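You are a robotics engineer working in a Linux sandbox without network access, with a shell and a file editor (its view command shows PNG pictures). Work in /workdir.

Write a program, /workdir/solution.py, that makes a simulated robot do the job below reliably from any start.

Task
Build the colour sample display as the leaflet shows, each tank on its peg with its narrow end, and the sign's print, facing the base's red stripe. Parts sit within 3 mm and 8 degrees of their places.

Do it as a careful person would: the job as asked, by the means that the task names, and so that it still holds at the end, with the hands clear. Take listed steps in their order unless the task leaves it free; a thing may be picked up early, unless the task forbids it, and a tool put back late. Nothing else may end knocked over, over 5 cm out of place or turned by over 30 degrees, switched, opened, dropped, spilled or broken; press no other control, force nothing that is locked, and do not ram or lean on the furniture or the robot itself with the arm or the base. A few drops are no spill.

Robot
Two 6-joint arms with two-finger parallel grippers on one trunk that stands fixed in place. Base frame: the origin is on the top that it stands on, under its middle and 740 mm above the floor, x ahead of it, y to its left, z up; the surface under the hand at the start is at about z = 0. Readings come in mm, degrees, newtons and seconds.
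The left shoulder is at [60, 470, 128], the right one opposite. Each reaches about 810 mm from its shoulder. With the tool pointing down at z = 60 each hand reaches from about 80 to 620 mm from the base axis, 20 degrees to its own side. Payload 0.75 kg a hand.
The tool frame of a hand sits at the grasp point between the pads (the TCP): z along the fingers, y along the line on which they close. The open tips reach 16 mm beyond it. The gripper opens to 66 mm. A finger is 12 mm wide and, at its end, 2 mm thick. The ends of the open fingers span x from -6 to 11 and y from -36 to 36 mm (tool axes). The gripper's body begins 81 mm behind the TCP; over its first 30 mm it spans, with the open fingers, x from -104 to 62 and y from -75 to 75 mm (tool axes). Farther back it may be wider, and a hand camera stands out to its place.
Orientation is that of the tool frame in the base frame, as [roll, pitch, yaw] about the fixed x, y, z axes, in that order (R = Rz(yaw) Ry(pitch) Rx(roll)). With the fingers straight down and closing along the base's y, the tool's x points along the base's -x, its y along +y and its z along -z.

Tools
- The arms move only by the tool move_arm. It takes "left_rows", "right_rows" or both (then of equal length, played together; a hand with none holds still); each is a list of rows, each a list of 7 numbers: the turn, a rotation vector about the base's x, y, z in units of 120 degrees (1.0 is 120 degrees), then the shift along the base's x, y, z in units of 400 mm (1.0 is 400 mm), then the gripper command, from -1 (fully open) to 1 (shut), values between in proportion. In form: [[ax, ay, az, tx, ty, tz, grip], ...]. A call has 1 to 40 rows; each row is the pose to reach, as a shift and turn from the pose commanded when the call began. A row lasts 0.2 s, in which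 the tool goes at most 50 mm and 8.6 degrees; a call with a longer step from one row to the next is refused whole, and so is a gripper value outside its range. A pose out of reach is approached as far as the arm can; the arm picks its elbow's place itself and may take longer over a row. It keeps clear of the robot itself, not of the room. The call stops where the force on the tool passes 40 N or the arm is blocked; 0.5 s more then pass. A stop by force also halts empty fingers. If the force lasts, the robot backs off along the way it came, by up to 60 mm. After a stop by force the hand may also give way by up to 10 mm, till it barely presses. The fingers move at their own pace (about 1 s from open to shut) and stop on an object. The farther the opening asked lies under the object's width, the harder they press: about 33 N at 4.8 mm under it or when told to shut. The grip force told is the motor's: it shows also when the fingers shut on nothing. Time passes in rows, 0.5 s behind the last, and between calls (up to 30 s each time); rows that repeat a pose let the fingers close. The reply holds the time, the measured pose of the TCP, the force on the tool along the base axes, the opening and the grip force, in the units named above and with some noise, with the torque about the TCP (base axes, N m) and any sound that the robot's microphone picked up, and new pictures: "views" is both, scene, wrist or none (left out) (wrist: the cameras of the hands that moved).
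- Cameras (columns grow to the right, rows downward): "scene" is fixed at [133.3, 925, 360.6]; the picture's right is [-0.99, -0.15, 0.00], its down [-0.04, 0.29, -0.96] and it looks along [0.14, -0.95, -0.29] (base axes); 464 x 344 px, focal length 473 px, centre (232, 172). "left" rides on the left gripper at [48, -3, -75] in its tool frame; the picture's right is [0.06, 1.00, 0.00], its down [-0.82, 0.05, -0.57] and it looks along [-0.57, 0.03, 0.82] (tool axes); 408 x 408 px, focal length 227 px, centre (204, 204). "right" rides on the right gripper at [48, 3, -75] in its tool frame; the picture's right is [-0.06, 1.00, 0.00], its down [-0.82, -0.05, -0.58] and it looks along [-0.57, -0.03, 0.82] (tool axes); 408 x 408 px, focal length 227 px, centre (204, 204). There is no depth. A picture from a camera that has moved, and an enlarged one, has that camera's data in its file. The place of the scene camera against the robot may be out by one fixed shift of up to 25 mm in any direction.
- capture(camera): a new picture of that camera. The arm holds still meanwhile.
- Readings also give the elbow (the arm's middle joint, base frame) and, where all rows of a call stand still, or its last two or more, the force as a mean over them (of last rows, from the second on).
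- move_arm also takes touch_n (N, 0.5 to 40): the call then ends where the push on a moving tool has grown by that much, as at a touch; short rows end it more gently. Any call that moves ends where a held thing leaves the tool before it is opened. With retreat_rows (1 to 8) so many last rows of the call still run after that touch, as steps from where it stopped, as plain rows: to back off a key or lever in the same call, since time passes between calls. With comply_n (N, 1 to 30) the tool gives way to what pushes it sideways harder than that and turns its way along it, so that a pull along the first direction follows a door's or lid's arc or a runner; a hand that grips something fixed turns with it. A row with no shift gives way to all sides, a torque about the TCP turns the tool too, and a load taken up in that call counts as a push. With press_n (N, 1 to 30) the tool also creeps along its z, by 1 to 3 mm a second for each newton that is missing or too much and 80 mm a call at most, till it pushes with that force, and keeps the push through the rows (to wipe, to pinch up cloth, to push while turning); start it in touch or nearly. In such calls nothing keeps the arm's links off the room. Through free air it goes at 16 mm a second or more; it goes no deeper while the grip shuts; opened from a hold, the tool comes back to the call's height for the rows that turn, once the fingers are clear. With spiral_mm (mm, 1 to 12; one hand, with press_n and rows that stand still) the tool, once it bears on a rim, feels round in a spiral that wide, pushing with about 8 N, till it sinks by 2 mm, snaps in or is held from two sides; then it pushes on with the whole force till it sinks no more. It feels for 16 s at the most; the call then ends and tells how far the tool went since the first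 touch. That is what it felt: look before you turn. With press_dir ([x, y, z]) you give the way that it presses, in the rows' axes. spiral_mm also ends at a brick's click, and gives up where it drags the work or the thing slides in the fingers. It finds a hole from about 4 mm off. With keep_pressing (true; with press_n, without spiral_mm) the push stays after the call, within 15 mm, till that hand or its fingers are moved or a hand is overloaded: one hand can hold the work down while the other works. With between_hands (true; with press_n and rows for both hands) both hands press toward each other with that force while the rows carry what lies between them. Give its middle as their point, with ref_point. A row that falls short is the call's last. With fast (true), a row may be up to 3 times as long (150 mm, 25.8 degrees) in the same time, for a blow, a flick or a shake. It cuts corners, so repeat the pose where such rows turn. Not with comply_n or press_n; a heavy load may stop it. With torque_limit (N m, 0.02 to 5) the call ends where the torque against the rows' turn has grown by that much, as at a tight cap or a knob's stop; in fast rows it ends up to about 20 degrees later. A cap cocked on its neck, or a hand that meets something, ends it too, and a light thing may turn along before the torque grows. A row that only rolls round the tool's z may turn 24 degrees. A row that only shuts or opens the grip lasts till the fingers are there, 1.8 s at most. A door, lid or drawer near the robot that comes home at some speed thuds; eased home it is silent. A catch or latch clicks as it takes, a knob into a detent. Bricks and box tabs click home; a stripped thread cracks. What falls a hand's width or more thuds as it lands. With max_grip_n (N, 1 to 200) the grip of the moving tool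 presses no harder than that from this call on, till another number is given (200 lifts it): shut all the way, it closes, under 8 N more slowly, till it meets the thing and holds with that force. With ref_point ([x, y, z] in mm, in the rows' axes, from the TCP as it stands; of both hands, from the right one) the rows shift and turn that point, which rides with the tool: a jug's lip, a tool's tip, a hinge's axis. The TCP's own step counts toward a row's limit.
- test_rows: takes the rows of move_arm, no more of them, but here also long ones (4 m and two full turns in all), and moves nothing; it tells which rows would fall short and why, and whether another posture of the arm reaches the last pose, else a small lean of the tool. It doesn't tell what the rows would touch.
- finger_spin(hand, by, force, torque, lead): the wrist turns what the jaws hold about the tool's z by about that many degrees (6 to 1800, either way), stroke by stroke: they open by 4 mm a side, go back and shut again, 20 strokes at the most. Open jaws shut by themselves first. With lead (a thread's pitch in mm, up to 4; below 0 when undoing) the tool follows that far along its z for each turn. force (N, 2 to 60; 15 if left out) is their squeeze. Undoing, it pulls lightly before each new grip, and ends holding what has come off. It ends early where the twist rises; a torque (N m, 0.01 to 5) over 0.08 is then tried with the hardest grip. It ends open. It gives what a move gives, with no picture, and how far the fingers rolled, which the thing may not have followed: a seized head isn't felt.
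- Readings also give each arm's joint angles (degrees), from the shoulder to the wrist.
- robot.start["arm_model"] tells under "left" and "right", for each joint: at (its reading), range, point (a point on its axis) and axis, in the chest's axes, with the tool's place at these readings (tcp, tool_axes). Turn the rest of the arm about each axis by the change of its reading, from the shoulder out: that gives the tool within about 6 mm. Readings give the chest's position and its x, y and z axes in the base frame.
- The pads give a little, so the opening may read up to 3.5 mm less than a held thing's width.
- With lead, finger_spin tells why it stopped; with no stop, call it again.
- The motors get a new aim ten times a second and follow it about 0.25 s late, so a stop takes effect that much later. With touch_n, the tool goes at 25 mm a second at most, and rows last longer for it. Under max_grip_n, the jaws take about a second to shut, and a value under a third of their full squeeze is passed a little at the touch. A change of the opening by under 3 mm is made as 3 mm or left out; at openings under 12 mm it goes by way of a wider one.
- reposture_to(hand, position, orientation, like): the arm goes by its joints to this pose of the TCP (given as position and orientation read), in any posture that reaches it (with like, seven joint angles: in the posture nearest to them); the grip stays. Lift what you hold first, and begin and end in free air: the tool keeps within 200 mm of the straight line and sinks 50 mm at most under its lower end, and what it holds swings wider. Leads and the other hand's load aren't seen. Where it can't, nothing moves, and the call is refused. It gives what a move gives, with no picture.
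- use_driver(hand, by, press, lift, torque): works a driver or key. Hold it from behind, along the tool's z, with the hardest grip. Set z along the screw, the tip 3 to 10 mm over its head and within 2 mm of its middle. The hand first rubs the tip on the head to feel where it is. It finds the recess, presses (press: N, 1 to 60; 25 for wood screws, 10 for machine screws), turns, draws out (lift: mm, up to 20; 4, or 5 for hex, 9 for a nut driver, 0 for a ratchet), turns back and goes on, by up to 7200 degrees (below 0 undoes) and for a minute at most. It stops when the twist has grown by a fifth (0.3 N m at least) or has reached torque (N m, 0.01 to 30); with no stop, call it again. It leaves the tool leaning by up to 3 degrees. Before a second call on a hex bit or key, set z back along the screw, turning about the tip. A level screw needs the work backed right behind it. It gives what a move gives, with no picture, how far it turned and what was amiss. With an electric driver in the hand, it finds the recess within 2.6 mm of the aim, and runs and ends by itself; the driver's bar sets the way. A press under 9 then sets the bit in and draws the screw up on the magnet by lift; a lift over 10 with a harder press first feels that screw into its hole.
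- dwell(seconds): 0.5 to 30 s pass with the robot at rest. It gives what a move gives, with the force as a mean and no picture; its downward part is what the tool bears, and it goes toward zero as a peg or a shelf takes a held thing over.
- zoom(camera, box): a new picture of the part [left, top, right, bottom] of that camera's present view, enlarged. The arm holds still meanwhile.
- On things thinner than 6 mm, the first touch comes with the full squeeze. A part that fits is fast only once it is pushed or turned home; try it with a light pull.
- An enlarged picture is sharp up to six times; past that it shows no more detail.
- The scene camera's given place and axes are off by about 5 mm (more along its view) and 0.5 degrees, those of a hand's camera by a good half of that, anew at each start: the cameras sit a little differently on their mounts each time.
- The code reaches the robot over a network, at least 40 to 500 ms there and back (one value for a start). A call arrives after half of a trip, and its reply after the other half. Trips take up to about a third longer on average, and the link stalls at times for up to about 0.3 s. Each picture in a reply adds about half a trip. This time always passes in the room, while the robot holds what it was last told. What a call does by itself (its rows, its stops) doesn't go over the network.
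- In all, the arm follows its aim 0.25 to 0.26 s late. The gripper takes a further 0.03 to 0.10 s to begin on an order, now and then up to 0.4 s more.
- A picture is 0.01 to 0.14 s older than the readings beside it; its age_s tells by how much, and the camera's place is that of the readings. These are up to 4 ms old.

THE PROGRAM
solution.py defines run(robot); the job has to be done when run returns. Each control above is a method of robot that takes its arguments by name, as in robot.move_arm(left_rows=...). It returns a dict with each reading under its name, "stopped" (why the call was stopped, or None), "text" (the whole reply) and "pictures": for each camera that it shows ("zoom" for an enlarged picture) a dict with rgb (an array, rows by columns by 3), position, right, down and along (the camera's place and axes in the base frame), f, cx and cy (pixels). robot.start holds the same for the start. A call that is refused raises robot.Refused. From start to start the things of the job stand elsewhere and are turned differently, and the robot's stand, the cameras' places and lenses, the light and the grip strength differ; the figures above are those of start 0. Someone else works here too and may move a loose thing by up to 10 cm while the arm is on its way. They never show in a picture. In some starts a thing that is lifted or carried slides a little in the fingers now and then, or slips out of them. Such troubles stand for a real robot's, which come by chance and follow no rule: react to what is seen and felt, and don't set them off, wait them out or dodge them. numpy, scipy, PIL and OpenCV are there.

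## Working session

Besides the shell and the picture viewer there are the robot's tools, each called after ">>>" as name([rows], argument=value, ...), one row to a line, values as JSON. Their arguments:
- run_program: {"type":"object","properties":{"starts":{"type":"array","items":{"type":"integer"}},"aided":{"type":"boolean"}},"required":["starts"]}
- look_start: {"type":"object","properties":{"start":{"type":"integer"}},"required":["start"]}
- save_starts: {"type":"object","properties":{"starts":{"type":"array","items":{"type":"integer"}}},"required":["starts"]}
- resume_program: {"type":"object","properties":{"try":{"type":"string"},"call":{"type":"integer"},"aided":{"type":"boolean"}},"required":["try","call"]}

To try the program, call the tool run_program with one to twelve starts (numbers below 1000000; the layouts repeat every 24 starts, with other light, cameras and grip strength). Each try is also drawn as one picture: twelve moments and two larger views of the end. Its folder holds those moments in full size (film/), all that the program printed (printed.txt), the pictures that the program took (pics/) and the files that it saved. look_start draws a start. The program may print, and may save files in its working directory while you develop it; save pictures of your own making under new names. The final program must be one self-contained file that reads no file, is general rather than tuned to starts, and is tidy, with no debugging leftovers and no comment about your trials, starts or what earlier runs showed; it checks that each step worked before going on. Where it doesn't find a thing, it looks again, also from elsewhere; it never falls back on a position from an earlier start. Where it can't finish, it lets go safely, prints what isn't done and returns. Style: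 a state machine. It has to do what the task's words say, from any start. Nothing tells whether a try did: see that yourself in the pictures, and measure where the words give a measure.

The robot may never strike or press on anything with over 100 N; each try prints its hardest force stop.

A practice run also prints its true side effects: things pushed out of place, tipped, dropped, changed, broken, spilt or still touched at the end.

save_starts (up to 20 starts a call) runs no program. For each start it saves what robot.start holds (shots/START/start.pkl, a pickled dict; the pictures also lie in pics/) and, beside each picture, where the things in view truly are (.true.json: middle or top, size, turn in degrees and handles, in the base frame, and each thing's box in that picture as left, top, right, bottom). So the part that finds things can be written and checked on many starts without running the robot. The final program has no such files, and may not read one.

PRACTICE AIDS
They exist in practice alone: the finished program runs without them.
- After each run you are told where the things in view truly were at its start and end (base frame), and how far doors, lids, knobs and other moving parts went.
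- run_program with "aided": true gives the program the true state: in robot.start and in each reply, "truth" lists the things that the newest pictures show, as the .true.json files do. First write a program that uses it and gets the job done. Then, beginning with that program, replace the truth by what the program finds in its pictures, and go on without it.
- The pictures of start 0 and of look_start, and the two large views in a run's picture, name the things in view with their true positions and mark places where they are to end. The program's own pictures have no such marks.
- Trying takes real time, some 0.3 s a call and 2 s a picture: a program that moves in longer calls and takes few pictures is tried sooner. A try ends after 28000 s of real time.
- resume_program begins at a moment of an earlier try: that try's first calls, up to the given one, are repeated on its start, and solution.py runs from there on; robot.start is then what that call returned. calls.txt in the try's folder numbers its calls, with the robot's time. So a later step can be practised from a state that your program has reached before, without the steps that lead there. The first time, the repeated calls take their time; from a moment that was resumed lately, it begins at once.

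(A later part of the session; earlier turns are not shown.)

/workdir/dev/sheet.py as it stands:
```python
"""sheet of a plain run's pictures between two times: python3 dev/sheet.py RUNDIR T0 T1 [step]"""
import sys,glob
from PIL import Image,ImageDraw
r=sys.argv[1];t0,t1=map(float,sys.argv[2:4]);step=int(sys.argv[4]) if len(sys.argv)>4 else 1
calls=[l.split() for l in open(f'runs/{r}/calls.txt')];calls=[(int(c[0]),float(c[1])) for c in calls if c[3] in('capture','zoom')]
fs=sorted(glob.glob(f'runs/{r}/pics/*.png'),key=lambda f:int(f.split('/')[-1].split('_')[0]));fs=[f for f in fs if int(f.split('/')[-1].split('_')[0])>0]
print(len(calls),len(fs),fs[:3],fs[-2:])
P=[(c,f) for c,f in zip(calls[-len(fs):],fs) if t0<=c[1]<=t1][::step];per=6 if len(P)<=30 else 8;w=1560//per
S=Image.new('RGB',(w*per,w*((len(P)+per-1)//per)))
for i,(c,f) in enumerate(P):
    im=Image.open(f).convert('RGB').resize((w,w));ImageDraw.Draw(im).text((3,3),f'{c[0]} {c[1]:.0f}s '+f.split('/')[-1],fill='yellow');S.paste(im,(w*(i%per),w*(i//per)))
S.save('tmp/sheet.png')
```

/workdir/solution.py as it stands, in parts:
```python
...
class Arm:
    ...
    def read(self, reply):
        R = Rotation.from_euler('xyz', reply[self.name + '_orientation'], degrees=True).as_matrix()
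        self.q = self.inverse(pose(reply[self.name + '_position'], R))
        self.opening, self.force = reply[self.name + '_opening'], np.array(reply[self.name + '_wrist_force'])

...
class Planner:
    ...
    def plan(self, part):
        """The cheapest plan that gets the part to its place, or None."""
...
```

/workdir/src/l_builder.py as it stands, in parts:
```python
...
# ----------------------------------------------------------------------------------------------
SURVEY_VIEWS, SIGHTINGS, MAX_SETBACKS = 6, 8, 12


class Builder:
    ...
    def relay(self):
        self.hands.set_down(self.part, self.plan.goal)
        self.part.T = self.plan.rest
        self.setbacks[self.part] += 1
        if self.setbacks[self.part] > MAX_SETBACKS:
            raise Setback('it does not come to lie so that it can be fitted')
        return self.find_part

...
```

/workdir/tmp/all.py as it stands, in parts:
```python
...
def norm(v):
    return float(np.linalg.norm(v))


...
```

```bash
cd /workdir && cp solution.py tmp/solution_037.py && python3 dev/sheet.py 037_start241 850 1500 1; cat src/i_plan.py
```

```text
180 180 ['runs/037_start241/pics/002_left.png', 'runs/037_start241/pics/005_left.png', 'runs/037_start241/pics/008_left.png'] ['runs/037_start241/pics/932_zoom.png', 'runs/037_start241/pics/933_zoom.png']


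# ----------------------------------------------------------------------------------------------
# Planning: which hand holds a part how, and whether it has to change hands on the way to its place
# ----------------------------------------------------------------------------------------------
HOVER = 76.0
HANDOVER_COST, RELAY_COST = 7.0, 9.0
PANEL_BALANCE = np.array([0, 14, 33])
PANEL_PINCHES = np.vstack([grid([0], (-58, -28), [15]), grid([0], (8, 30), [40]), grid([0], (-2, 14, 32, 60), [51])])
SHELF_PINCHES = grid(range(-75, 76, 25), [0], [0])
Hold = collections.namedtuple('Hold', 'arm grasp width firm')
Plan = collections.namedtuple('Plan', 'cost hold goal taker rest', defaults=(None, None))
SIGHT_LINE = np.linspace((42, 0, -62, 0), (22, 0, -20, 0), 5)


class Holds:
    """Ways to hold a shape where it has this width: the tool's poses in its frame, the least awkward first.

    Only firm holds will do for seating. The others serve to get the part into a better position.
    """

    def __init__(self, width, firm, poses, costs):
        order = np.argsort(costs)[:np.isfinite(costs).sum()]
        self.width, self.firm, self.poses, self.costs = width, firm, np.array(poses)[order], np.array(costs)[order]

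    def rated(self, extra):
        return Holds(self.width, self.firm, self.poses, self.costs + extra)

    def hold(self, arm, k=0):
        return Hold(arm, self.poses[k], self.width, self.firm)


def present_hold(arm):
    return arm.hold._replace(grasp=arm.grasp)


def only(hold):
    return Holds(hold.width, hold.firm, [hold.grasp], [0])


def overturned(part):
    """Whether the part is a tank that lies on its side or back. Its pose is then less well known."""
    return part.shape is TANK and part.holder is None and tilt_of(part.T) > 45


def opening_for(width):
    return min(width + 15, MAX_OPENING)


def off_the_table(tools, width):
    """The tool poses, raised a little where the finger tips would be under the table's top."""
    tips = apply(tools, np.vstack(fingers_at(opening_for(width), FINGER[:4])))
    return shifted(tools, np.multiply.outer(np.clip(-0.7 - tips[..., 2].min(-1), 0, 3.5), Z))


def clear_of(part, tools, width):
    """At which of the tool poses, given in the part's frame, the open hand is off the part."""
    return gaps(placed(tools, hand_spheres(opening_for(width))), [(part.shape, np.eye(4))]) > 11


def way_in(tools):
    """From where the hand comes to take a part: above, but in the plane of its pads and with the part in view."""
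    angle = np.minimum(np.arctan2(-tools[..., 2, 0], -tools[..., 2, 2]), 25 * RAD)[..., None]
    return -tools[..., :3, 0] * np.sin(angle) - tools[..., :3, 2] * np.cos(angle)


def pinches(shape, width, axes, points, leans, rolls=(0,), cost=0):
    """Holds at these points from above any of the axes, closing along their y, leaning about it and rolled off it.

    Leaning fingers take a shelf's thin edge with a corner only.
    """
    poses, costs, tips = [], [], np.vstack(fingers_at(opening_for(width), FINGER[:4]))
    balance = PANEL_BALANCE if shape is PANEL else shape.middle
    for frame, point, yaw, lean, roll in itertools.product(axes, np.array(points, float), (0, 180), leans, rolls):
        R = upright(yaw, lean, roll)
        dip = ((tips - PAD) @ R[2]).min() + TIP - PAD[2]
        poses.append(pose(point - frame @ (R @ PAD + dip * Z), frame @ R))
        askew = abs(lean) / 18 if shape is SHELF else ((lean + 8) / 35) ** 2
        along, _, above = (point - balance) @ frame / 40
        costs.append(cost + abs(roll) / 4 + askew + along ** 2 + max(above, 0))
    free = gaps(placed(np.array(poses), HAND_SPHERES), [(shape, np.eye(4))]) > 5
    return Holds(width, cost == 0, poses, np.where(free, costs, np.inf))


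class Fitting:
    """How a shape is put in: its holds (the first for that), how deep it goes, and the points that have to meet."""

    def __init__(self, holds, depth, keys, weights=(1, 1, 0.3), aside=0.0):
        self.holds, self.depth, self.keys = holds, depth, np.array(keys, float)
        self.weights, self.aside = weights, aside

    def approach(self, height):
        """The shift from the place at this height on the way in, in the base's axes."""
        return np.array([0, -self.aside * np.clip((height - self.depth - 4) / 10, 0, 1), height])


FITTINGS = {
    PANEL: Fitting([pinches(PANEL, 6, [rz(90)], PANEL_PINCHES, range(-75, 76, 15)),
                    pinches(PANEL, 6, [rz(90)], [(0, 61, 87)], range(-60, 61, 15), cost=1),
                    pinches(PANEL, 30, ry([-90, 90]) @ rz([-90, 90]), [(0, -64, 15)], range(-30, 31, 15), cost=1),
                    pinches(PANEL, 24, ry([-90, 90]), [(0, 61, 84)], range(-30, 31, 15), cost=2)],
                   13, [(0, -41, -13), (0, 39, -13)]),
    SHELF: Fitting([pinches(SHELF, 56, [np.eye(3)], SHELF_PINCHES - 4.5 * Z, range(-45, 46, 15)),
                    pinches(SHELF, 56, [np.eye(3)], SHELF_PINCHES - 8 * Z, range(-30, 31, 15), (-6, 6)).rated(4),
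                    pinches(SHELF, 56, [rx(180)], SHELF_PINCHES - Z, range(-45, 46, 15), cost=1)],
                   8, [(-114, 0, -6), (114, 0, -6)], aside=7),
    SIGN: Fitting([pinches(SIGN, 3, [np.eye(3)], grid((-100, -70, -35, 0, 35, 70, 100), [0], [44]),
                           range(-60, 61, 15))], 28, [(-114, 0, 0), (114, 0, 0)], (1, 0.6, 0.4)),
    TANK: Fitting([pinches(TANK, 29.5, [rz(90)], [(0, 8, 7)], range(-50, 51, 10)),
                   pinches(TANK, 29.5, [rz(90)], [(0, 8, 7)], range(-45, 46, 15), (-22, -12, 12, 22), cost=1),
                   pinches(TANK, 52, ry([0, 90, -90, 180]), [(0, 0, 7)], range(-49, 50, 7), cost=4),
                   *(pinches(TANK, width, ry(sides) @ rz(90 + skew), [(0, 8, 12)], range(-45, 46, 15), cost=cost)
                     for width, sides in ((28, (90, 270)), (31, (135, 180, 225)))
                     for skew, cost in ((-25, 3), (0, 1), (25, 3)))],
                  8.4, [(0, -8, 0), (0, 8, 0)])}


def pairings(part, gives, takes):
    """The cost of each of the first holds against each hold by which the other hand may take the part over."""
    if not len(gives.poses) or not len(takes.poses):
        return np.zeros((0, len(takes.poses)))
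    ways = np.concatenate([takes.poses @ pose(-back * Z) for back in (0, HOVER / 2)])
    spheres = placed(ways, hand_spheres(opening_for(takes.width)))
    room = np.array([gaps(spheres, hand_bodies(grasp, opening_for(gives.width))).reshape(2, -1).min(0)
                     for grasp in gives.poses[:40]])
    clear = [clear_of(part, holds.poses @ pose(-HOVER * Z), holds.width) for holds in (gives, takes)]
    costs = gives.costs[:40, None] + takes.costs + 30 / np.maximum(room, 9) - 1
    return np.where((room > 9) & np.outer(clear[0][:40], clear[1]), costs, np.inf)


class Planner:
    """A plan's goal is where the part goes with its hold: its place, a meeting with the taker, or a relay spot.

    At a relay spot the part is let go, and is expected to come to its rest.
    """

    def __init__(self, cell, scout):
        self.cell, self.scout = cell, scout
        self.failed = []

    def usable(self, arm, part, T, holds, taking=False, spare=1.0):
        """The holds with which the arm can leave the part at T, or take it, with the cost of doing so added."""
        _, slant, rise, _ = (T @ holds.poses)[:, 2].T
        holds = holds.rated(np.where((rise < -0.4) & (abs(slant) < (0.45 if part.shape is TANK else 1)), 0, np.inf))
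        if not len(holds.poses):
            return holds
        tools, obstacles = off_the_table(T @ holds.poses, holds.width), self.cell.obstacles(part)
        ups = way_in(tools) if taking else np.tile(Z, (len(tools), 1))
        outward = 5 * unit((T[:3, 3] - arm.shoulder) * (1, 1, 0))
        room = np.min([arm.room(shifted(tools, outward + shift)) for shift in (0, HOVER * ups, HOVER * Z)], 0)
        costs = np.full(len(tools), np.inf)
        clear = clear_of(part, inv(T) @ shifted(tools, HOVER * ups), holds.width)
        near = np.flatnonzero((room > 0.8 * spare - 0.5) & clear)
        if len(near):
            stages = np.concatenate([shifted(tools[near], height * ups[near]) for height in (5, 22, 46, HOVER)])
            qs, opening = arm.joints_for(stages), opening_for(holds.width)
            spheres = arm.spheres(qs, opening)
            gap = np.min([gaps(spheres, obstacles) - 2.5 * spare * overturned(part), arm.own_gaps(qs, opening),
                          3 * heights(spheres), heights(spheres[:, :len(HAND_SPHERES)]) - 11], 0).reshape(4, -1).min(0)
            sight = gaps(placed(tools[near], SIGHT_LINE), obstacles)
            awkward = 12 / np.maximum(room[near], 0.3) + 14 / np.maximum(gap, 0.5) + np.maximum(14 - sight, 0) / 3
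            costs[near] = np.where(gap > 2 * spare - 1.5, awkward, np.inf)
        for other, hold in self.failed:
            if other is part and hold.arm is arm:
                costs += 3 * (abs(difference(holds.poses, hold.grasp)).max(1) < 12)
        return holds.rated(costs)

    def suits(self, part, T, hold):
        """Whether the part, if held, can be left at T by this hold, or else be taken there."""
        return len(self.usable(hold.arm, part, T, only(hold), part.holder is None, 0).poses) > 0

    def plan(self, part):
        """The cheapest plan that gets the part to its place, or None."""
        cell, families = self.cell, FITTINGS[part.shape].holds
        places = [cell.base.T @ part.place @ turn for turn in (np.eye(4), HALF_TURN)[:1 + (part.shape is SHELF)]]
        if part.holder is None:
            sources = [(arm, self.usable(arm, part, part.T, holds, True)) for arm in cell.arms for holds in families]
        else:
            sources = [(part.holder, only(present_hold(part.holder)))]
        sources = sorted(((arm, holds) for arm, holds in sources if len(holds.poses)), key=lambda one: one[1].costs[0])
        plans = []
        for (arm, holds), place in itertools.product(sources, places):
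            both = self.usable(arm, part, place, holds.rated(0 if holds.firm else np.inf))
            if len(both.poses):
                plans.append(Plan(both.costs[0], both.hold(arm), place))
        ends = [(arm, self.usable(arm, part, place, families[0])) for arm in cell.arms for place in places]
        for ways, extra, fit in ((self.handovers, HANDOVER_COST, part.shape is not TANK),
                                 (self.relays, RELAY_COST, part.shape in (TANK, SHELF) and not overturned(part)),
                                 (self.detours, 3 * HANDOVER_COST, part.shape is not TANK)):
            for source, end in itertools.product(sources, ends):
                least = source[1].costs[0] + end[1].costs.min(initial=np.inf) + extra
                if fit and least < min((plan.cost for plan in plans), default=np.inf) - 1:
                    plans += [plan._replace(cost=plan.cost + extra) for plan in ways(part, *source, *end)]
        if not plans and part.shape in (TANK, SHELF):
            plans = self.rightings(part, sources)
        return min(plans, key=lambda plan: plan.cost, default=None)

    def handovers(self, part, giver, gives, taker, takes):
        if giver is taker:
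            return []
        costs = pairings(part, gives, takes)
        for i, j in zip(*np.unravel_index(np.argsort(costs, axis=None)[:12], costs.shape)):
            give, take = gives.hold(giver, i), takes.hold(taker, j)
            meeting = self.meeting(part, give, take) if np.isfinite(costs[i, j]) else None
            if meeting is not None:
                return [Plan(costs[i, j], give, meeting, take)]
        return []

    def detours(self, part, giver, gives, taker, takes):
        """A hand-over to the other arm, from which the giver can take the part back by a better hold."""
        between = FITTINGS[part.shape].holds[0]
        if giver is not taker:
            return []
        onward = pairings(part, takes, between).min(0, initial=np.inf) - between.costs
        return self.handovers(part, giver, gives, giver.other, between.rated(onward))

    def meeting(self, part, give, take):
        """A pose of the part in free air at which both arms have it by their holds, or None."""
        cell, size = self.cell, 8000
        R = Rotation.from_quat(cell.rng.standard_normal((size, 4))).as_matrix()
        poses = pose(cell.rng.uniform((180, -220, 130), (480, 220, 360), (size, 3)) - R @ part.shape.middle, R)
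        stages = ((give, 0), (take, 0), (give, HOVER), (take, HOVER))
        for hold, back in stages:
            poses = poses[hold.arm.room(poses @ hold.grasp @ pose(-back * Z)) > 10]
        poses = poses[np.argsort(sum((poses @ hold.grasp)[:, 2, 2] for hold in (give, take)) + poses[:, 2, 3] / 500)]
        obstacles = cell.obstacles(part)
        for T in poses[:40]:
            qs = [hold.arm.joints_for(T @ hold.grasp @ pose(-back * Z)) for hold, back in stages]
            spheres = [hold.arm.spheres(q[None], opening_for(hold.width), apply(inv(hold.grasp), part.shape.skin))
                       for (hold, _), q in zip(stages, qs)]
            if (all(gaps(some, obstacles)[0] > MARGIN and heights(some)[0] > FLOOR_MARGIN for some in spheres[:2])
                    and all(gaps(hold.arm.spheres(q[None], MAX_OPENING), obstacles)[0] > MARGIN
                            for (hold, _), q in zip(stages[2:], qs[2:]))
                    and all(gaps(spheres[k], stages[1 - k][0].arm.bodies(qs[1 - k])[3:])[0] > MARGIN for k in (0, 1))):
                return T
        return None

    def spots(self, part, arms):
        """Poses at which the part can lie on the bare table, the handiest for these arms first."""
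        cell, size, kind = self.cell, 1500, KINDS[part.shape]
        places = cell.rng.uniform((60, -500, 0), (640, 400, 0), (size, 3)) - part.shape.corners[:, 2].min() * Z
        reach = np.max([np.linalg.norm(places - arm.shoulder, axis=1) for arm in arms], 0)
        poses = pose(places, rz(cell.rng.uniform(-180, 180, size)))
        poses = poses[np.argsort(np.maximum(reach, 520) + cell.rng.uniform(0, 40, size))]
        poses = poses[self.scout.bare(apply(poses, np.vstack([kind.inside, kind.around]))).all(1)][:200]
        return poses[gaps(placed(poses, np.pad(part.shape.skin, ((0, 0), (0, 1)))), cell.obstacles(part)) > 18]

    def resting_place(self, part):
        """Where the held part can be left: at its source, or on the table, upright or as it hangs. None if nowhere."""
        hold, spots = present_hold(part.holder), self.spots(part, [part.holder])[:60]
        hanging, = lying(part.shape, upright(0) @ hold.grasp[:3, :3].T)
        poses = [part.source, *spots, *(pose(T[:3, 3] * (1, 1, 0), level(T)) @ hanging for T in spots)]
        return next((T for T in poses if self.suits(part, T, hold)), None)

    def relays(self, part, first, puts, second, takes):
        plans = []
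        for T in self.spots(part, (first, second))[:50]:
            put = self.usable(first, part, T, puts)
            take = self.usable(second, part, T, takes, True) if len(put.poses) else put
            if len(take.poses):
                plans.append(Plan(put.costs[0] + take.costs[0] - 4, put.hold(first), T, rest=T))
                if len(plans) == 12:
                    break
        return plans

    def rightings(self, part, sources):
        """Plans that set the part down in the open as nearly upright as one hold allows. A tank rolls on by itself."""
        plans, spots = [], {arm: self.spots(part, [arm])[:20] for arm, _ in sources}
        for roll, (arm, holds) in itertools.product(range(0, 181 if part.shape is TANK else 1, 10), sources):
            extra = roll / 10 + 8 * (roll > 45)
            if holds.costs[0] + extra + 2 < min((plan.cost for plan in plans), default=np.inf):
                for tipped, rest in itertools.product(lying(part.shape, ry(roll), ry(-roll)), spots[arm]):
                    T = pose(rest[:3, 3] * (1, 1, 0), level(rest)) @ tipped
                    put = self.usable(arm, part, T, holds)
                    plans += [Plan(cost + extra, put.hold(arm), T, rest=rest) for cost in put.costs[:1]]
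        return plans
```

View /workdir/tmp/sheet.png

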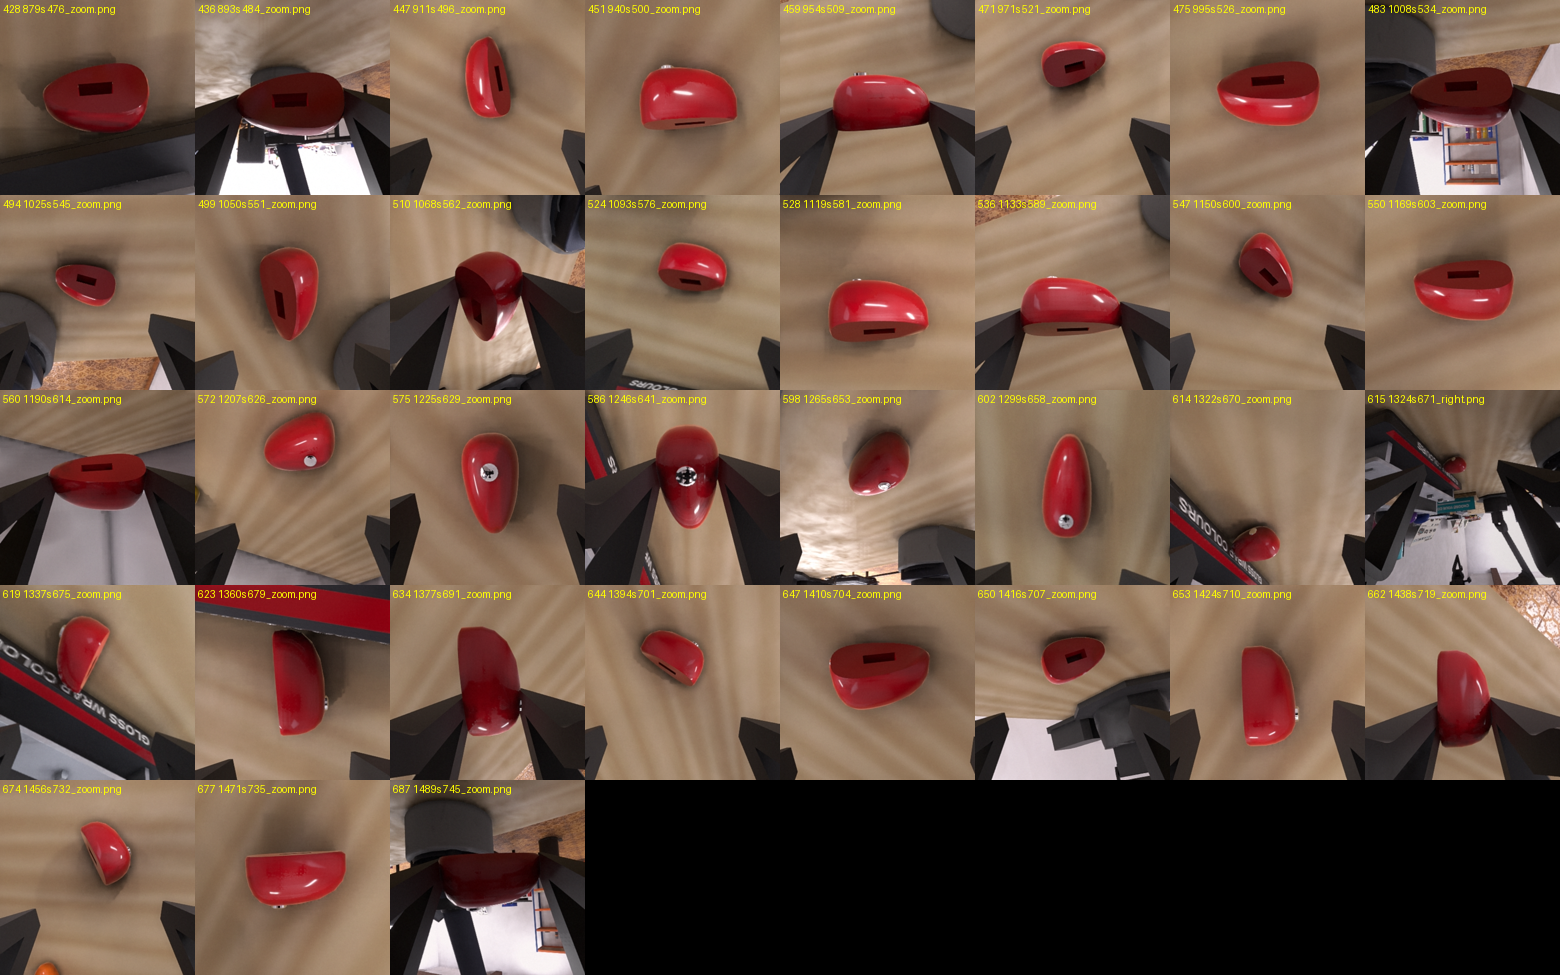

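```bash
cd /workdir && python3 - <<'E'
p='src/l_builder.py';s=open(p).read()
old='''        self.part.T = self.plan.rest
        self.setbacks[self.part] += 1
'''
assert s.count(old)==1
s=s.replace(old,'''        self.part.T = self.plan.rest
        self.setbacks[self.part] += RELAY_SHARE
''')
old='SURVEY_VIEWS, SIGHTINGS, MAX_SETBACKS = 6, 8, 12\n'
assert s.count(old)==1
s=s.replace(old,old+'RELAY_SHARE = 0.5  # of a setback: righting a fallen tank may take several relays\n')
open(p,'w').write(s)
E
python3 dev/build.py; diff tmp/solution_037.py solution.py; grep -n "setbacks" solution.py; python3 -c "import solution" && cp solution.py tmp/solution_038.py
```

```text
2352a2353
> RELAY_SHARE = 0.5  # of a setback: righting a fallen tank may take several relays
2450c2451
<         self.setbacks[self.part] += 1
---
>         self.setbacks[self.part] += RELAY_SHARE
2363:        self.setbacks, self.abandoned = collections.Counter(), {}
2413:        if part in cell.racked and self.setbacks[part] < 4:
2417:            self.setbacks[part] += MAX_SETBACKS // 3
2434:            self.setbacks[self.part] += 1
2451:        self.setbacks[self.part] += RELAY_SHARE
2452:        if self.setbacks[self.part] > MAX_SETBACKS:
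2464:        self.setbacks[part] += MAX_SETBACKS // 3 if isinstance(setback, Bump) else 1
2479:                self.setbacks[part] += 1
2480:        if self.setbacks[part] > MAX_SETBACKS:
2496:        if part.holder is not None and self.setbacks[part] < 2 * MAX_SETBACKS:
```

>>> run_program(starts=[246,247,248,249])

```text
start 246: the program ran to its end; ended at 1008 s after 624 calls; force stops 0; side effects: none; picture: runs/038_start246/film.png
truly, at the start (base frame, mm): black display base middle [271.0, 43.0, 10.0], turned 168.0 degrees; stepped side panel middle [341.0, 355.0, 64.0], turned -74.0 degrees; stepped side panel middle [329.0, 398.0, 64.0], turned -74.0 degrees; pegged shelf middle [377.0, 225.0, 23.0], turned -7.0 degrees; pegged shelf middle [277.0, -129.0, 17.0], turned -179.0 degrees; red sample tank middle [359.0, -441.0, 13.0], turned 4.0 degrees; orange sample tank middle [316.0, -305.0, 13.0], turned -180.0 degrees; yellow sample tank middle [664.0, -272.0, 13.0], turned -105.0 degrees; green sample tank middle [215.0, -264.0, 13.0], turned -149.0 degrees; blue sample tank middle [20.0, -305.0, 13.0], turned 22.0 degrees; purple sample tank middle [483.0, -250.0, 13.0], turned -76.0 degrees; black sample tank middle [363.0, -226.0, 13.0], turned -92.0 degrees; white sample tank middle [427.0, -348.0, 13.0], turned 72.0 degrees; teal header sign middle [345.0, 309.0, 40.0], turned 16.0 degrees; shelf rest middle [356.0, -153.0, 8.0], turned 9.0 degrees; shelf rest middle [364.0, 221.0, 8.0], turned 16.0 degrees
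truly, at the end (base frame, mm): black display base middle [271.0, 43.0, 10.0], turned 168.0 degrees; stepped side panel middle [381.0, 11.0, 66.0], turned 168.0 degrees; stepped side panel middle [158.0, 58.0, 66.0], turned 168.0 degrees; pegged shelf middle [266.0, 16.0, 95.0], turned 168.0 degrees; pegged shelf middle [279.0, 79.0, 57.0], turned 168.0 degrees; red sample tank middle [358.0, 62.0, 69.0], turned 169.0 degrees; orange sample tank middle [305.0, 73.0, 69.0], turned 168.0 degrees; yellow sample tank middle [252.0, 84.0, 69.0], turned 169.0 degrees; green sample tank middle [199.0, 96.0, 69.0], turned 168.0 degrees; blue sample tank middle [345.0, 0.0, 107.0], turned 168.0 degrees; purple sample tank middle [293.0, 11.0, 107.0], turned 168.0 degrees; black sample tank middle [240.0, 22.0, 107.0], turned 168.0 degrees; white sample tank middle [187.0, 33.0, 107.0], turned 168.0 degrees; teal header sign middle [256.0, -25.0, 132.0], turned 168.0 degrees; teal vinyl stripe middle [352.0, 536.0, 70.0], turned -180.0 degrees; slotted rack middle [332.0, 352.0, 9.0], turned -74.0 degrees

start 247: the program ran to its end; ended at 1143 s after 699 calls; force stops 0; side effects: none; picture: runs/038_start247/film.png
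truly, at the start (base frame, mm): black display base middle [271.0, 36.0, 10.0], turned -87.0 degrees; stepped side panel middle [442.0, 393.0, 64.0], turned -86.0 degrees; stepped side panel middle [439.0, 437.0, 64.0], turned -86.0 degrees; pegged shelf middle [277.0, 243.0, 23.0], turned 1.0 degrees; pegged shelf middle [192.0, -170.0, 23.0], turned -7.0 degrees; red sample tank middle [376.0, -386.0, 13.0], turned 160.0 degrees; orange sample tank middle [610.0, -207.0, 13.0], turned 12.0 degrees; yellow sample tank middle [514.0, -234.0, 13.0], turned -60.0 degrees; green sample tank middle [140.0, -320.0, 13.0], turned -100.0 degrees; blue sample tank middle [415.0, -8.0, 13.0], turned -97.0 degrees; purple sample tank middle [527.0, -377.0, 13.0], turned 81.0 degrees; black sample tank middle [225.0, -402.0, 13.0], turned 105.0 degrees; white sample tank middle [390.0, -278.0, 13.0], turned -70.0 degrees; teal header sign middle [437.0, 347.0, 40.0], turned 4.0 degrees; shelf rest middle [277.0, 243.0, 8.0], turned 1.0 degrees; shelf rest middle [234.0, -187.0, 8.0], turned -5.0 degrees
truly, at the end (base frame, mm): black display base middle [271.0, 36.0, 10.0], turned -87.0 degrees; stepped side panel middle [274.0, 150.0, 66.0], turned -87.0 degrees; stepped side panel middle [287.0, -77.0, 66.0], turned -87.0 degrees; pegged shelf middle [236.0, 34.0, 57.0], turned 93.0 degrees; pegged shelf middle [300.0, 38.0, 95.0], turned -87.0 degrees; red sample tank middle [231.0, 115.0, 69.0], turned -87.0 degrees; orange sample tank middle [235.0, 61.0, 69.0], turned -88.0 degrees; yellow sample tank middle [238.0, 7.0, 69.0], turned -87.0 degrees; green sample tank middle [241.0, -47.0, 69.0], turned -88.0 degrees; blue sample tank middle [295.0, 119.0, 107.0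], turned -87.0 degrees; purple sample tank middle [298.0, 65.0, 107.0], turned -87.0 degrees; black sample tank middle [302.0, 11.0, 107.0], turned -87.0 degrees; white sample tank middle [305.0, -42.0, 107.0], turned -87.0 degrees; teal header sign middle [341.0, 41.0, 132.0], turned -87.0 degrees; teal vinyl stripe middle [352.0, 536.0, 70.0], turned -180.0 degrees; slotted rack middle [433.0, 392.0, 9.0], turned -86.0 degrees

start 248: the program ran to its end; ended at 1221 s after 727 calls; force stops 0; side effects: none; picture: runs/038_start248/film.png
truly, at the start (base frame, mm): black display base middle [256.0, 36.0, 10.0], turned -149.0 degrees; stepped side panel middle [357.0, 396.0, 64.0], turned -83.0 degrees; stepped side panel middle [351.0, 441.0, 64.0], turned -83.0 degrees; pegged shelf middle [310.0, 213.0, 16.0], turned 178.0 degrees; pegged shelf middle [407.0, -174.0, 23.0], turned 2.0 degrees; red sample tank middle [191.0, -364.0, 13.0], turned 151.0 degrees; orange sample tank middle [626.0, -258.0, 13.0], turned -17.0 degrees; yellow sample tank middle [490.0, -27.0, 13.0], turned -32.0 degrees; green sample tank middle [324.0, -278.0, 13.0], turned 138.0 degrees; blue sample tank middle [113.0, -247.0, 13.0], turned 166.0 degrees; purple sample tank middle [400.0, -341.0, 13.0], turned -117.0 degrees; black sample tank middle [196.0, -450.0, 13.0], turned 162.0 degrees; white sample tank middle [448.0, -434.0, 13.0], turned -75.0 degrees; teal header sign middle [353.0, 350.0, 40.0], turned 7.0 degrees; shelf rest middle [407.0, -174.0, 8.0], turned 2.0 degrees; shelf rest middle [310.0, 255.0, 8.0], turned -2.0 degrees
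truly, at the end (base frame, mm): black display base middle [256.0, 36.0, 10.0], turned -149.0 degrees; stepped side panel middle [358.0, 87.0, 66.0], turned -149.0 degrees; stepped side panel middle [164.0, -32.0, 66.0], turned -149.0 degrees; pegged shelf middle [238.0, 66.0, 57.0], turned 31.0 degrees; pegged shelf middle [271.0, 12.0, 95.0], turned -148.0 degrees; red sample tank middle [307.0, 108.0, 69.0], turned -148.0 degrees; orange sample tank middle [261.0, 79.0, 69.0], turned -148.0 degrees; yellow sample tank middle [215.0, 52.0, 69.0], turned -149.0 degrees; green sample tank middle [169.0, 23.0, 69.0], turned -150.0 degrees; blue sample tank middle [340.0, 55.0, 107.0], turned -148.0 degrees; purple sample tank middle [294.0, 26.0, 107.0], turned -148.0 degrees; black sample tank middle [248.0, -2.0, 107.0], turned -148.0 degrees; white sample tank middle [202.0, -31.0, 107.0], turned -147.0 degrees; teal header sign middle [293.0, -24.0, 132.0], turned -149.0 degrees; teal vinyl stripe middle [402.0, 536.0, 70.0], turned -180.0 degrees; slotted rack middle [347.0, 395.0, 9.0], turned -83.0 degrees

start 249: the program ran to its end; ended at 1232 s after 623 calls; force stops 0; side effects: none; picture: runs/038_start249/film.png
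truly, at the start (base frame, mm): black display base middle [273.0, 15.0, 10.0], turned 165.0 degrees; stepped side panel middle [452.0, 401.0, 64.0], turned -98.0 degrees; stepped side panel middle [458.0, 445.0, 64.0], turned -98.0 degrees; pegged shelf middle [429.0, 187.0, 23.0], turned -3.0 degrees; pegged shelf middle [262.0, -172.0, 23.0], turned 4.0 degrees; red sample tank middle [465.0, -376.0, 13.0], turned -110.0 degrees; orange sample tank middle [446.0, -311.0, 13.0], turned -126.0 degrees; yellow sample tank middle [523.0, -264.0, 13.0], turned 153.0 degrees; green sample tank middle [291.0, -423.0, 13.0], turned -10.0 degrees; blue sample tank middle [363.0, -273.0, 13.0], turned -153.0 degrees; purple sample tank middle [618.0, -260.0, 13.0], turned -128.0 degrees; black sample tank middle [96.0, -302.0, 13.0], turned -139.0 degrees; white sample tank middle [486.0, -108.0, 13.0], turned 35.0 degrees; teal header sign middle [436.0, 358.0, 40.0], turned -8.0 degrees; shelf rest middle [352.0, -173.0, 8.0], turned 3.0 degrees; shelf rest middle [385.0, 201.0, 8.0], turned -11.0 degrees
truly, at the end (base frame, mm): black display base middle [273.0, 15.0, 10.0], turned 165.0 degrees; stepped side panel middle [381.0, -22.0, 66.0], turned 165.0 degrees; stepped side panel middle [161.0, 36.0, 66.0], turned 165.0 degrees; pegged shelf middle [265.0, -11.0, 95.0], turned 165.0 degrees; pegged shelf middle [282.0, 51.0, 57.0], turned -15.0 degrees; red sample tank middle [361.0, 30.0, 69.0], turned 165.0 degrees; orange sample tank middle [309.0, 44.0, 69.0], turned 166.0 degrees; yellow sample tank middle [256.0, 58.0, 69.0], turned 164.0 degrees; green sample tank middle [204.0, 72.0, 69.0], turned 164.0 degrees; blue sample tank middle [344.0, -32.0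, 107.0], turned 165.0 degrees; purple sample tank middle [291.0, -18.0, 107.0], turned 168.0 degrees; black sample tank middle [240.0, -4.0, 107.0], turned 165.0 degrees; white sample tank middle [188.0, 10.0, 107.0], turned 165.0 degrees; teal header sign middle [254.0, -52.0, 132.0], turned 165.0 degrees; teal vinyl stripe middle [402.0, 536.0, 70.0], turned -180.0 degrees; short black film piece middle [380.0, 612.0, 70.0], turned -180.0 degrees
```

```bash
cd /workdir && cat > tmp/m10.py <<'E'
import numpy as np
# base x,y,yaw ; panels ; shelves(low,up) ; tanks red..green, blue..white ; sign
R={
240:((227,12,-170),[(341,24,66,-170),(116,-17,66,-170)],[(221,48,57,-170),(232,-15,95,-170)],[(301,63,69,-171),(247,52,69,-168),None,(141,34,69,-171),(312,0,107,-169),(259,-10,107,-170),(206,-20,107,-167),(152,-29,107,-168)],(240,-57,132,-170)),
242:((326,-72,-91),[(337,42,66,-91),(333,-186,66,-91)],[(290,-71,57,-91),(354,-73,95,-91)],[(292,10,69,-90),(291,-44,69,-91),(290,-98,69,-90),(289,-152,69,-91),(356,8,107,-91),(355,-46,107,-91),(354,-100,107,-90),(353,-154,107,-91)],(396,-74,132,-91)),
243:((277,-36,4),[(163,-34,66,4),(390,-19,66,4)],[(280,-71,57,4),(275,-7,95,-176)],[(199,-76,69,4),(253,-73,69,3),(307,-70,69,5),(361,-66,69,2),None,(248,-9,107,4),(302,-5,107,5),(356,-2,107,4)],(271,34,132,4)),
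244:((298,-23,-83),[(294,92,66,-83),(320,-135,66,-83)],[(262,-27,57,96),(326,-20,95,96)],[None,(259,0,69,-81),(266,-54,69,-83),(272,-108,69,-83),(317,61,107,-83),(323,7,107,-84),(329,-47,107,-83),(335,-100,107,-83)],(368,-15,132,-83)),
245:((304,12,178),[(418,-1,66,178),(190,7,66,178)],[(306,49,57,-2),(304,-15,95,178)],[(387,46,69,177),(332,48,69,178),(279,50,69,179),(225,52,69,179),(385,-18,107,177),(331,-16,107,178),(277,-14,107,177),(223,-13,107,177)],(302,-57,132,178)),
246:((271,43,168),[(381,11,66,168),(158,58,66,168)],[(279,79,57,168),(266,16,95,168)],[(358,62,69,169),(305,73,69,168),(252,84,69,169),(199,96,69,168),(345,0,107,168),(293,11,107,168),(240,22,107,168),(187,33,107,168)],(256,-25,132,168)),
247:((271,36,-87),[(274,150,66,-87),(287,-77,66,-87)],[(236,34,57,93),(300,38,95,-87)],[(231,115,69,-87),(235,61,69,-88),(238,7,69,-87),(241,-47,69,-88),(295,119,107,-87),(298,65,107,-87),(302,11,107,-87),(305,-42,107,-87)],(341,41,132,-87)),
248:((256,36,-149),[(358,87,66,-149),(164,-32,66,-149)],[(238,66,57,31),(271,12,95,-148)],[(307,108,69,-148),(261,79,69,-148),(215,52,69,-149),(169,23,69,-150),(340,55,107,-148),(294,26,107,-148),(248,-2,107,-148),(202,-31,107,-147)],(293,-24,132,-149)),
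249:((273,15,165),[(381,-22,66,165),(161,36,66,165)],[(282,51,57,-15),(265,-11,95,165)],[(361,30,69,165),(309,44,69,166),(256,58,69,164),(204,72,69,164),(344,-32,107,165),(291,-18,107,168),(240,-4,107,165),(188,10,107,165)],(254,-52,132,165))}
G=[(-114,9,66),(114,9,66),(0,-36,57),(0,28,95)]+[(x,-36,69) for x in(-81,-27,27,81)]+[(x,28,107) for x in(-81,-27,27,81)]+[(0,70,132)]
for s,((bx,by,a),p,sh,t,sg) in R.items():
    c,n=np.cos(np.radians(a)),np.sin(np.radians(a));E=[];A=[]
    for k,(o,g) in enumerate(zip(p+sh+t+[sg],G)):
        if o is None: continue
        dx,dy=o[0]-bx,o[1]-by;E.append(np.linalg.norm(np.array([c*dx+n*dy,-n*dx+c*dy,o[2]])-g));m=180 if k in(2,3) else 360;A.append(abs((o[3]-a+m/2)%m-m/2))
    print(s,f'worst {max(E):.1f} mm {max(A):.0f} deg',len(E))
E
python3 tmp/m10.py; python3 - <<'E'
import glob
from PIL import Image,ImageDraw
rows=['037_start240','037_start243','037_start244'];per=8;w=190;S=Image.new('RGB',(w*per,w*6))
for j,r in enumerate(rows):
    fs=sorted(glob.glob(f'/workdir/runs/{r}/pics/*.png'),key=lambda f:int(f.split('/')[-1].split('_')[0]))[-16:]
    for i,f in enumerate(fs):
        im=Image.open(f).convert('RGB').resize((w,w));ImageDraw.Draw(im).text((3,3),r[-3:]+' '+f.split('/')[-1],fill='yellow');S.paste(im,(w*(i%per),w*(2*j+i//per)))
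S.save('/workdir/tmp/last.png')
def sheet(r,out):
    fs=sorted(glob.glob(f'/workdir/runs/{r}/pics/*.png'),key=lambda f:int(f.split('/')[-1].split('_')[0]))[32:];per=14;w=112
    S=Image.new('RGB',(w*per,w*((len(fs)+per-1)//per)))
    for i,f in enumerate(fs):
        im=Image.open(f).convert('RGB').resize((w,w));ImageDraw.Draw(im).text((2,2),f.split('/')[-1].split('_')[0],fill='yellow');S.paste(im,(w*(i%per),w*(i//per)))
    S.save(out)
for r in ['037_start240','038_start247','038_start248','038_start249']: sheet(r,f'/workdir/tmp/all{r[-3:]}.png')
E
```

```text
240 worst 1.6 mm 3 deg 12
242 worst 0.8 mm 1 deg 13
243 worst 1.6 mm 2 deg 12
244 worst 1.2 mm 2 deg 12
245 worst 1.4 mm 1 deg 13
246 worst 1.7 mm 1 deg 13
247 worst 2.3 mm 1 deg 13
248 worst 2.4 mm 2 deg 13
249 worst 1.4 mm 3 deg 13
```

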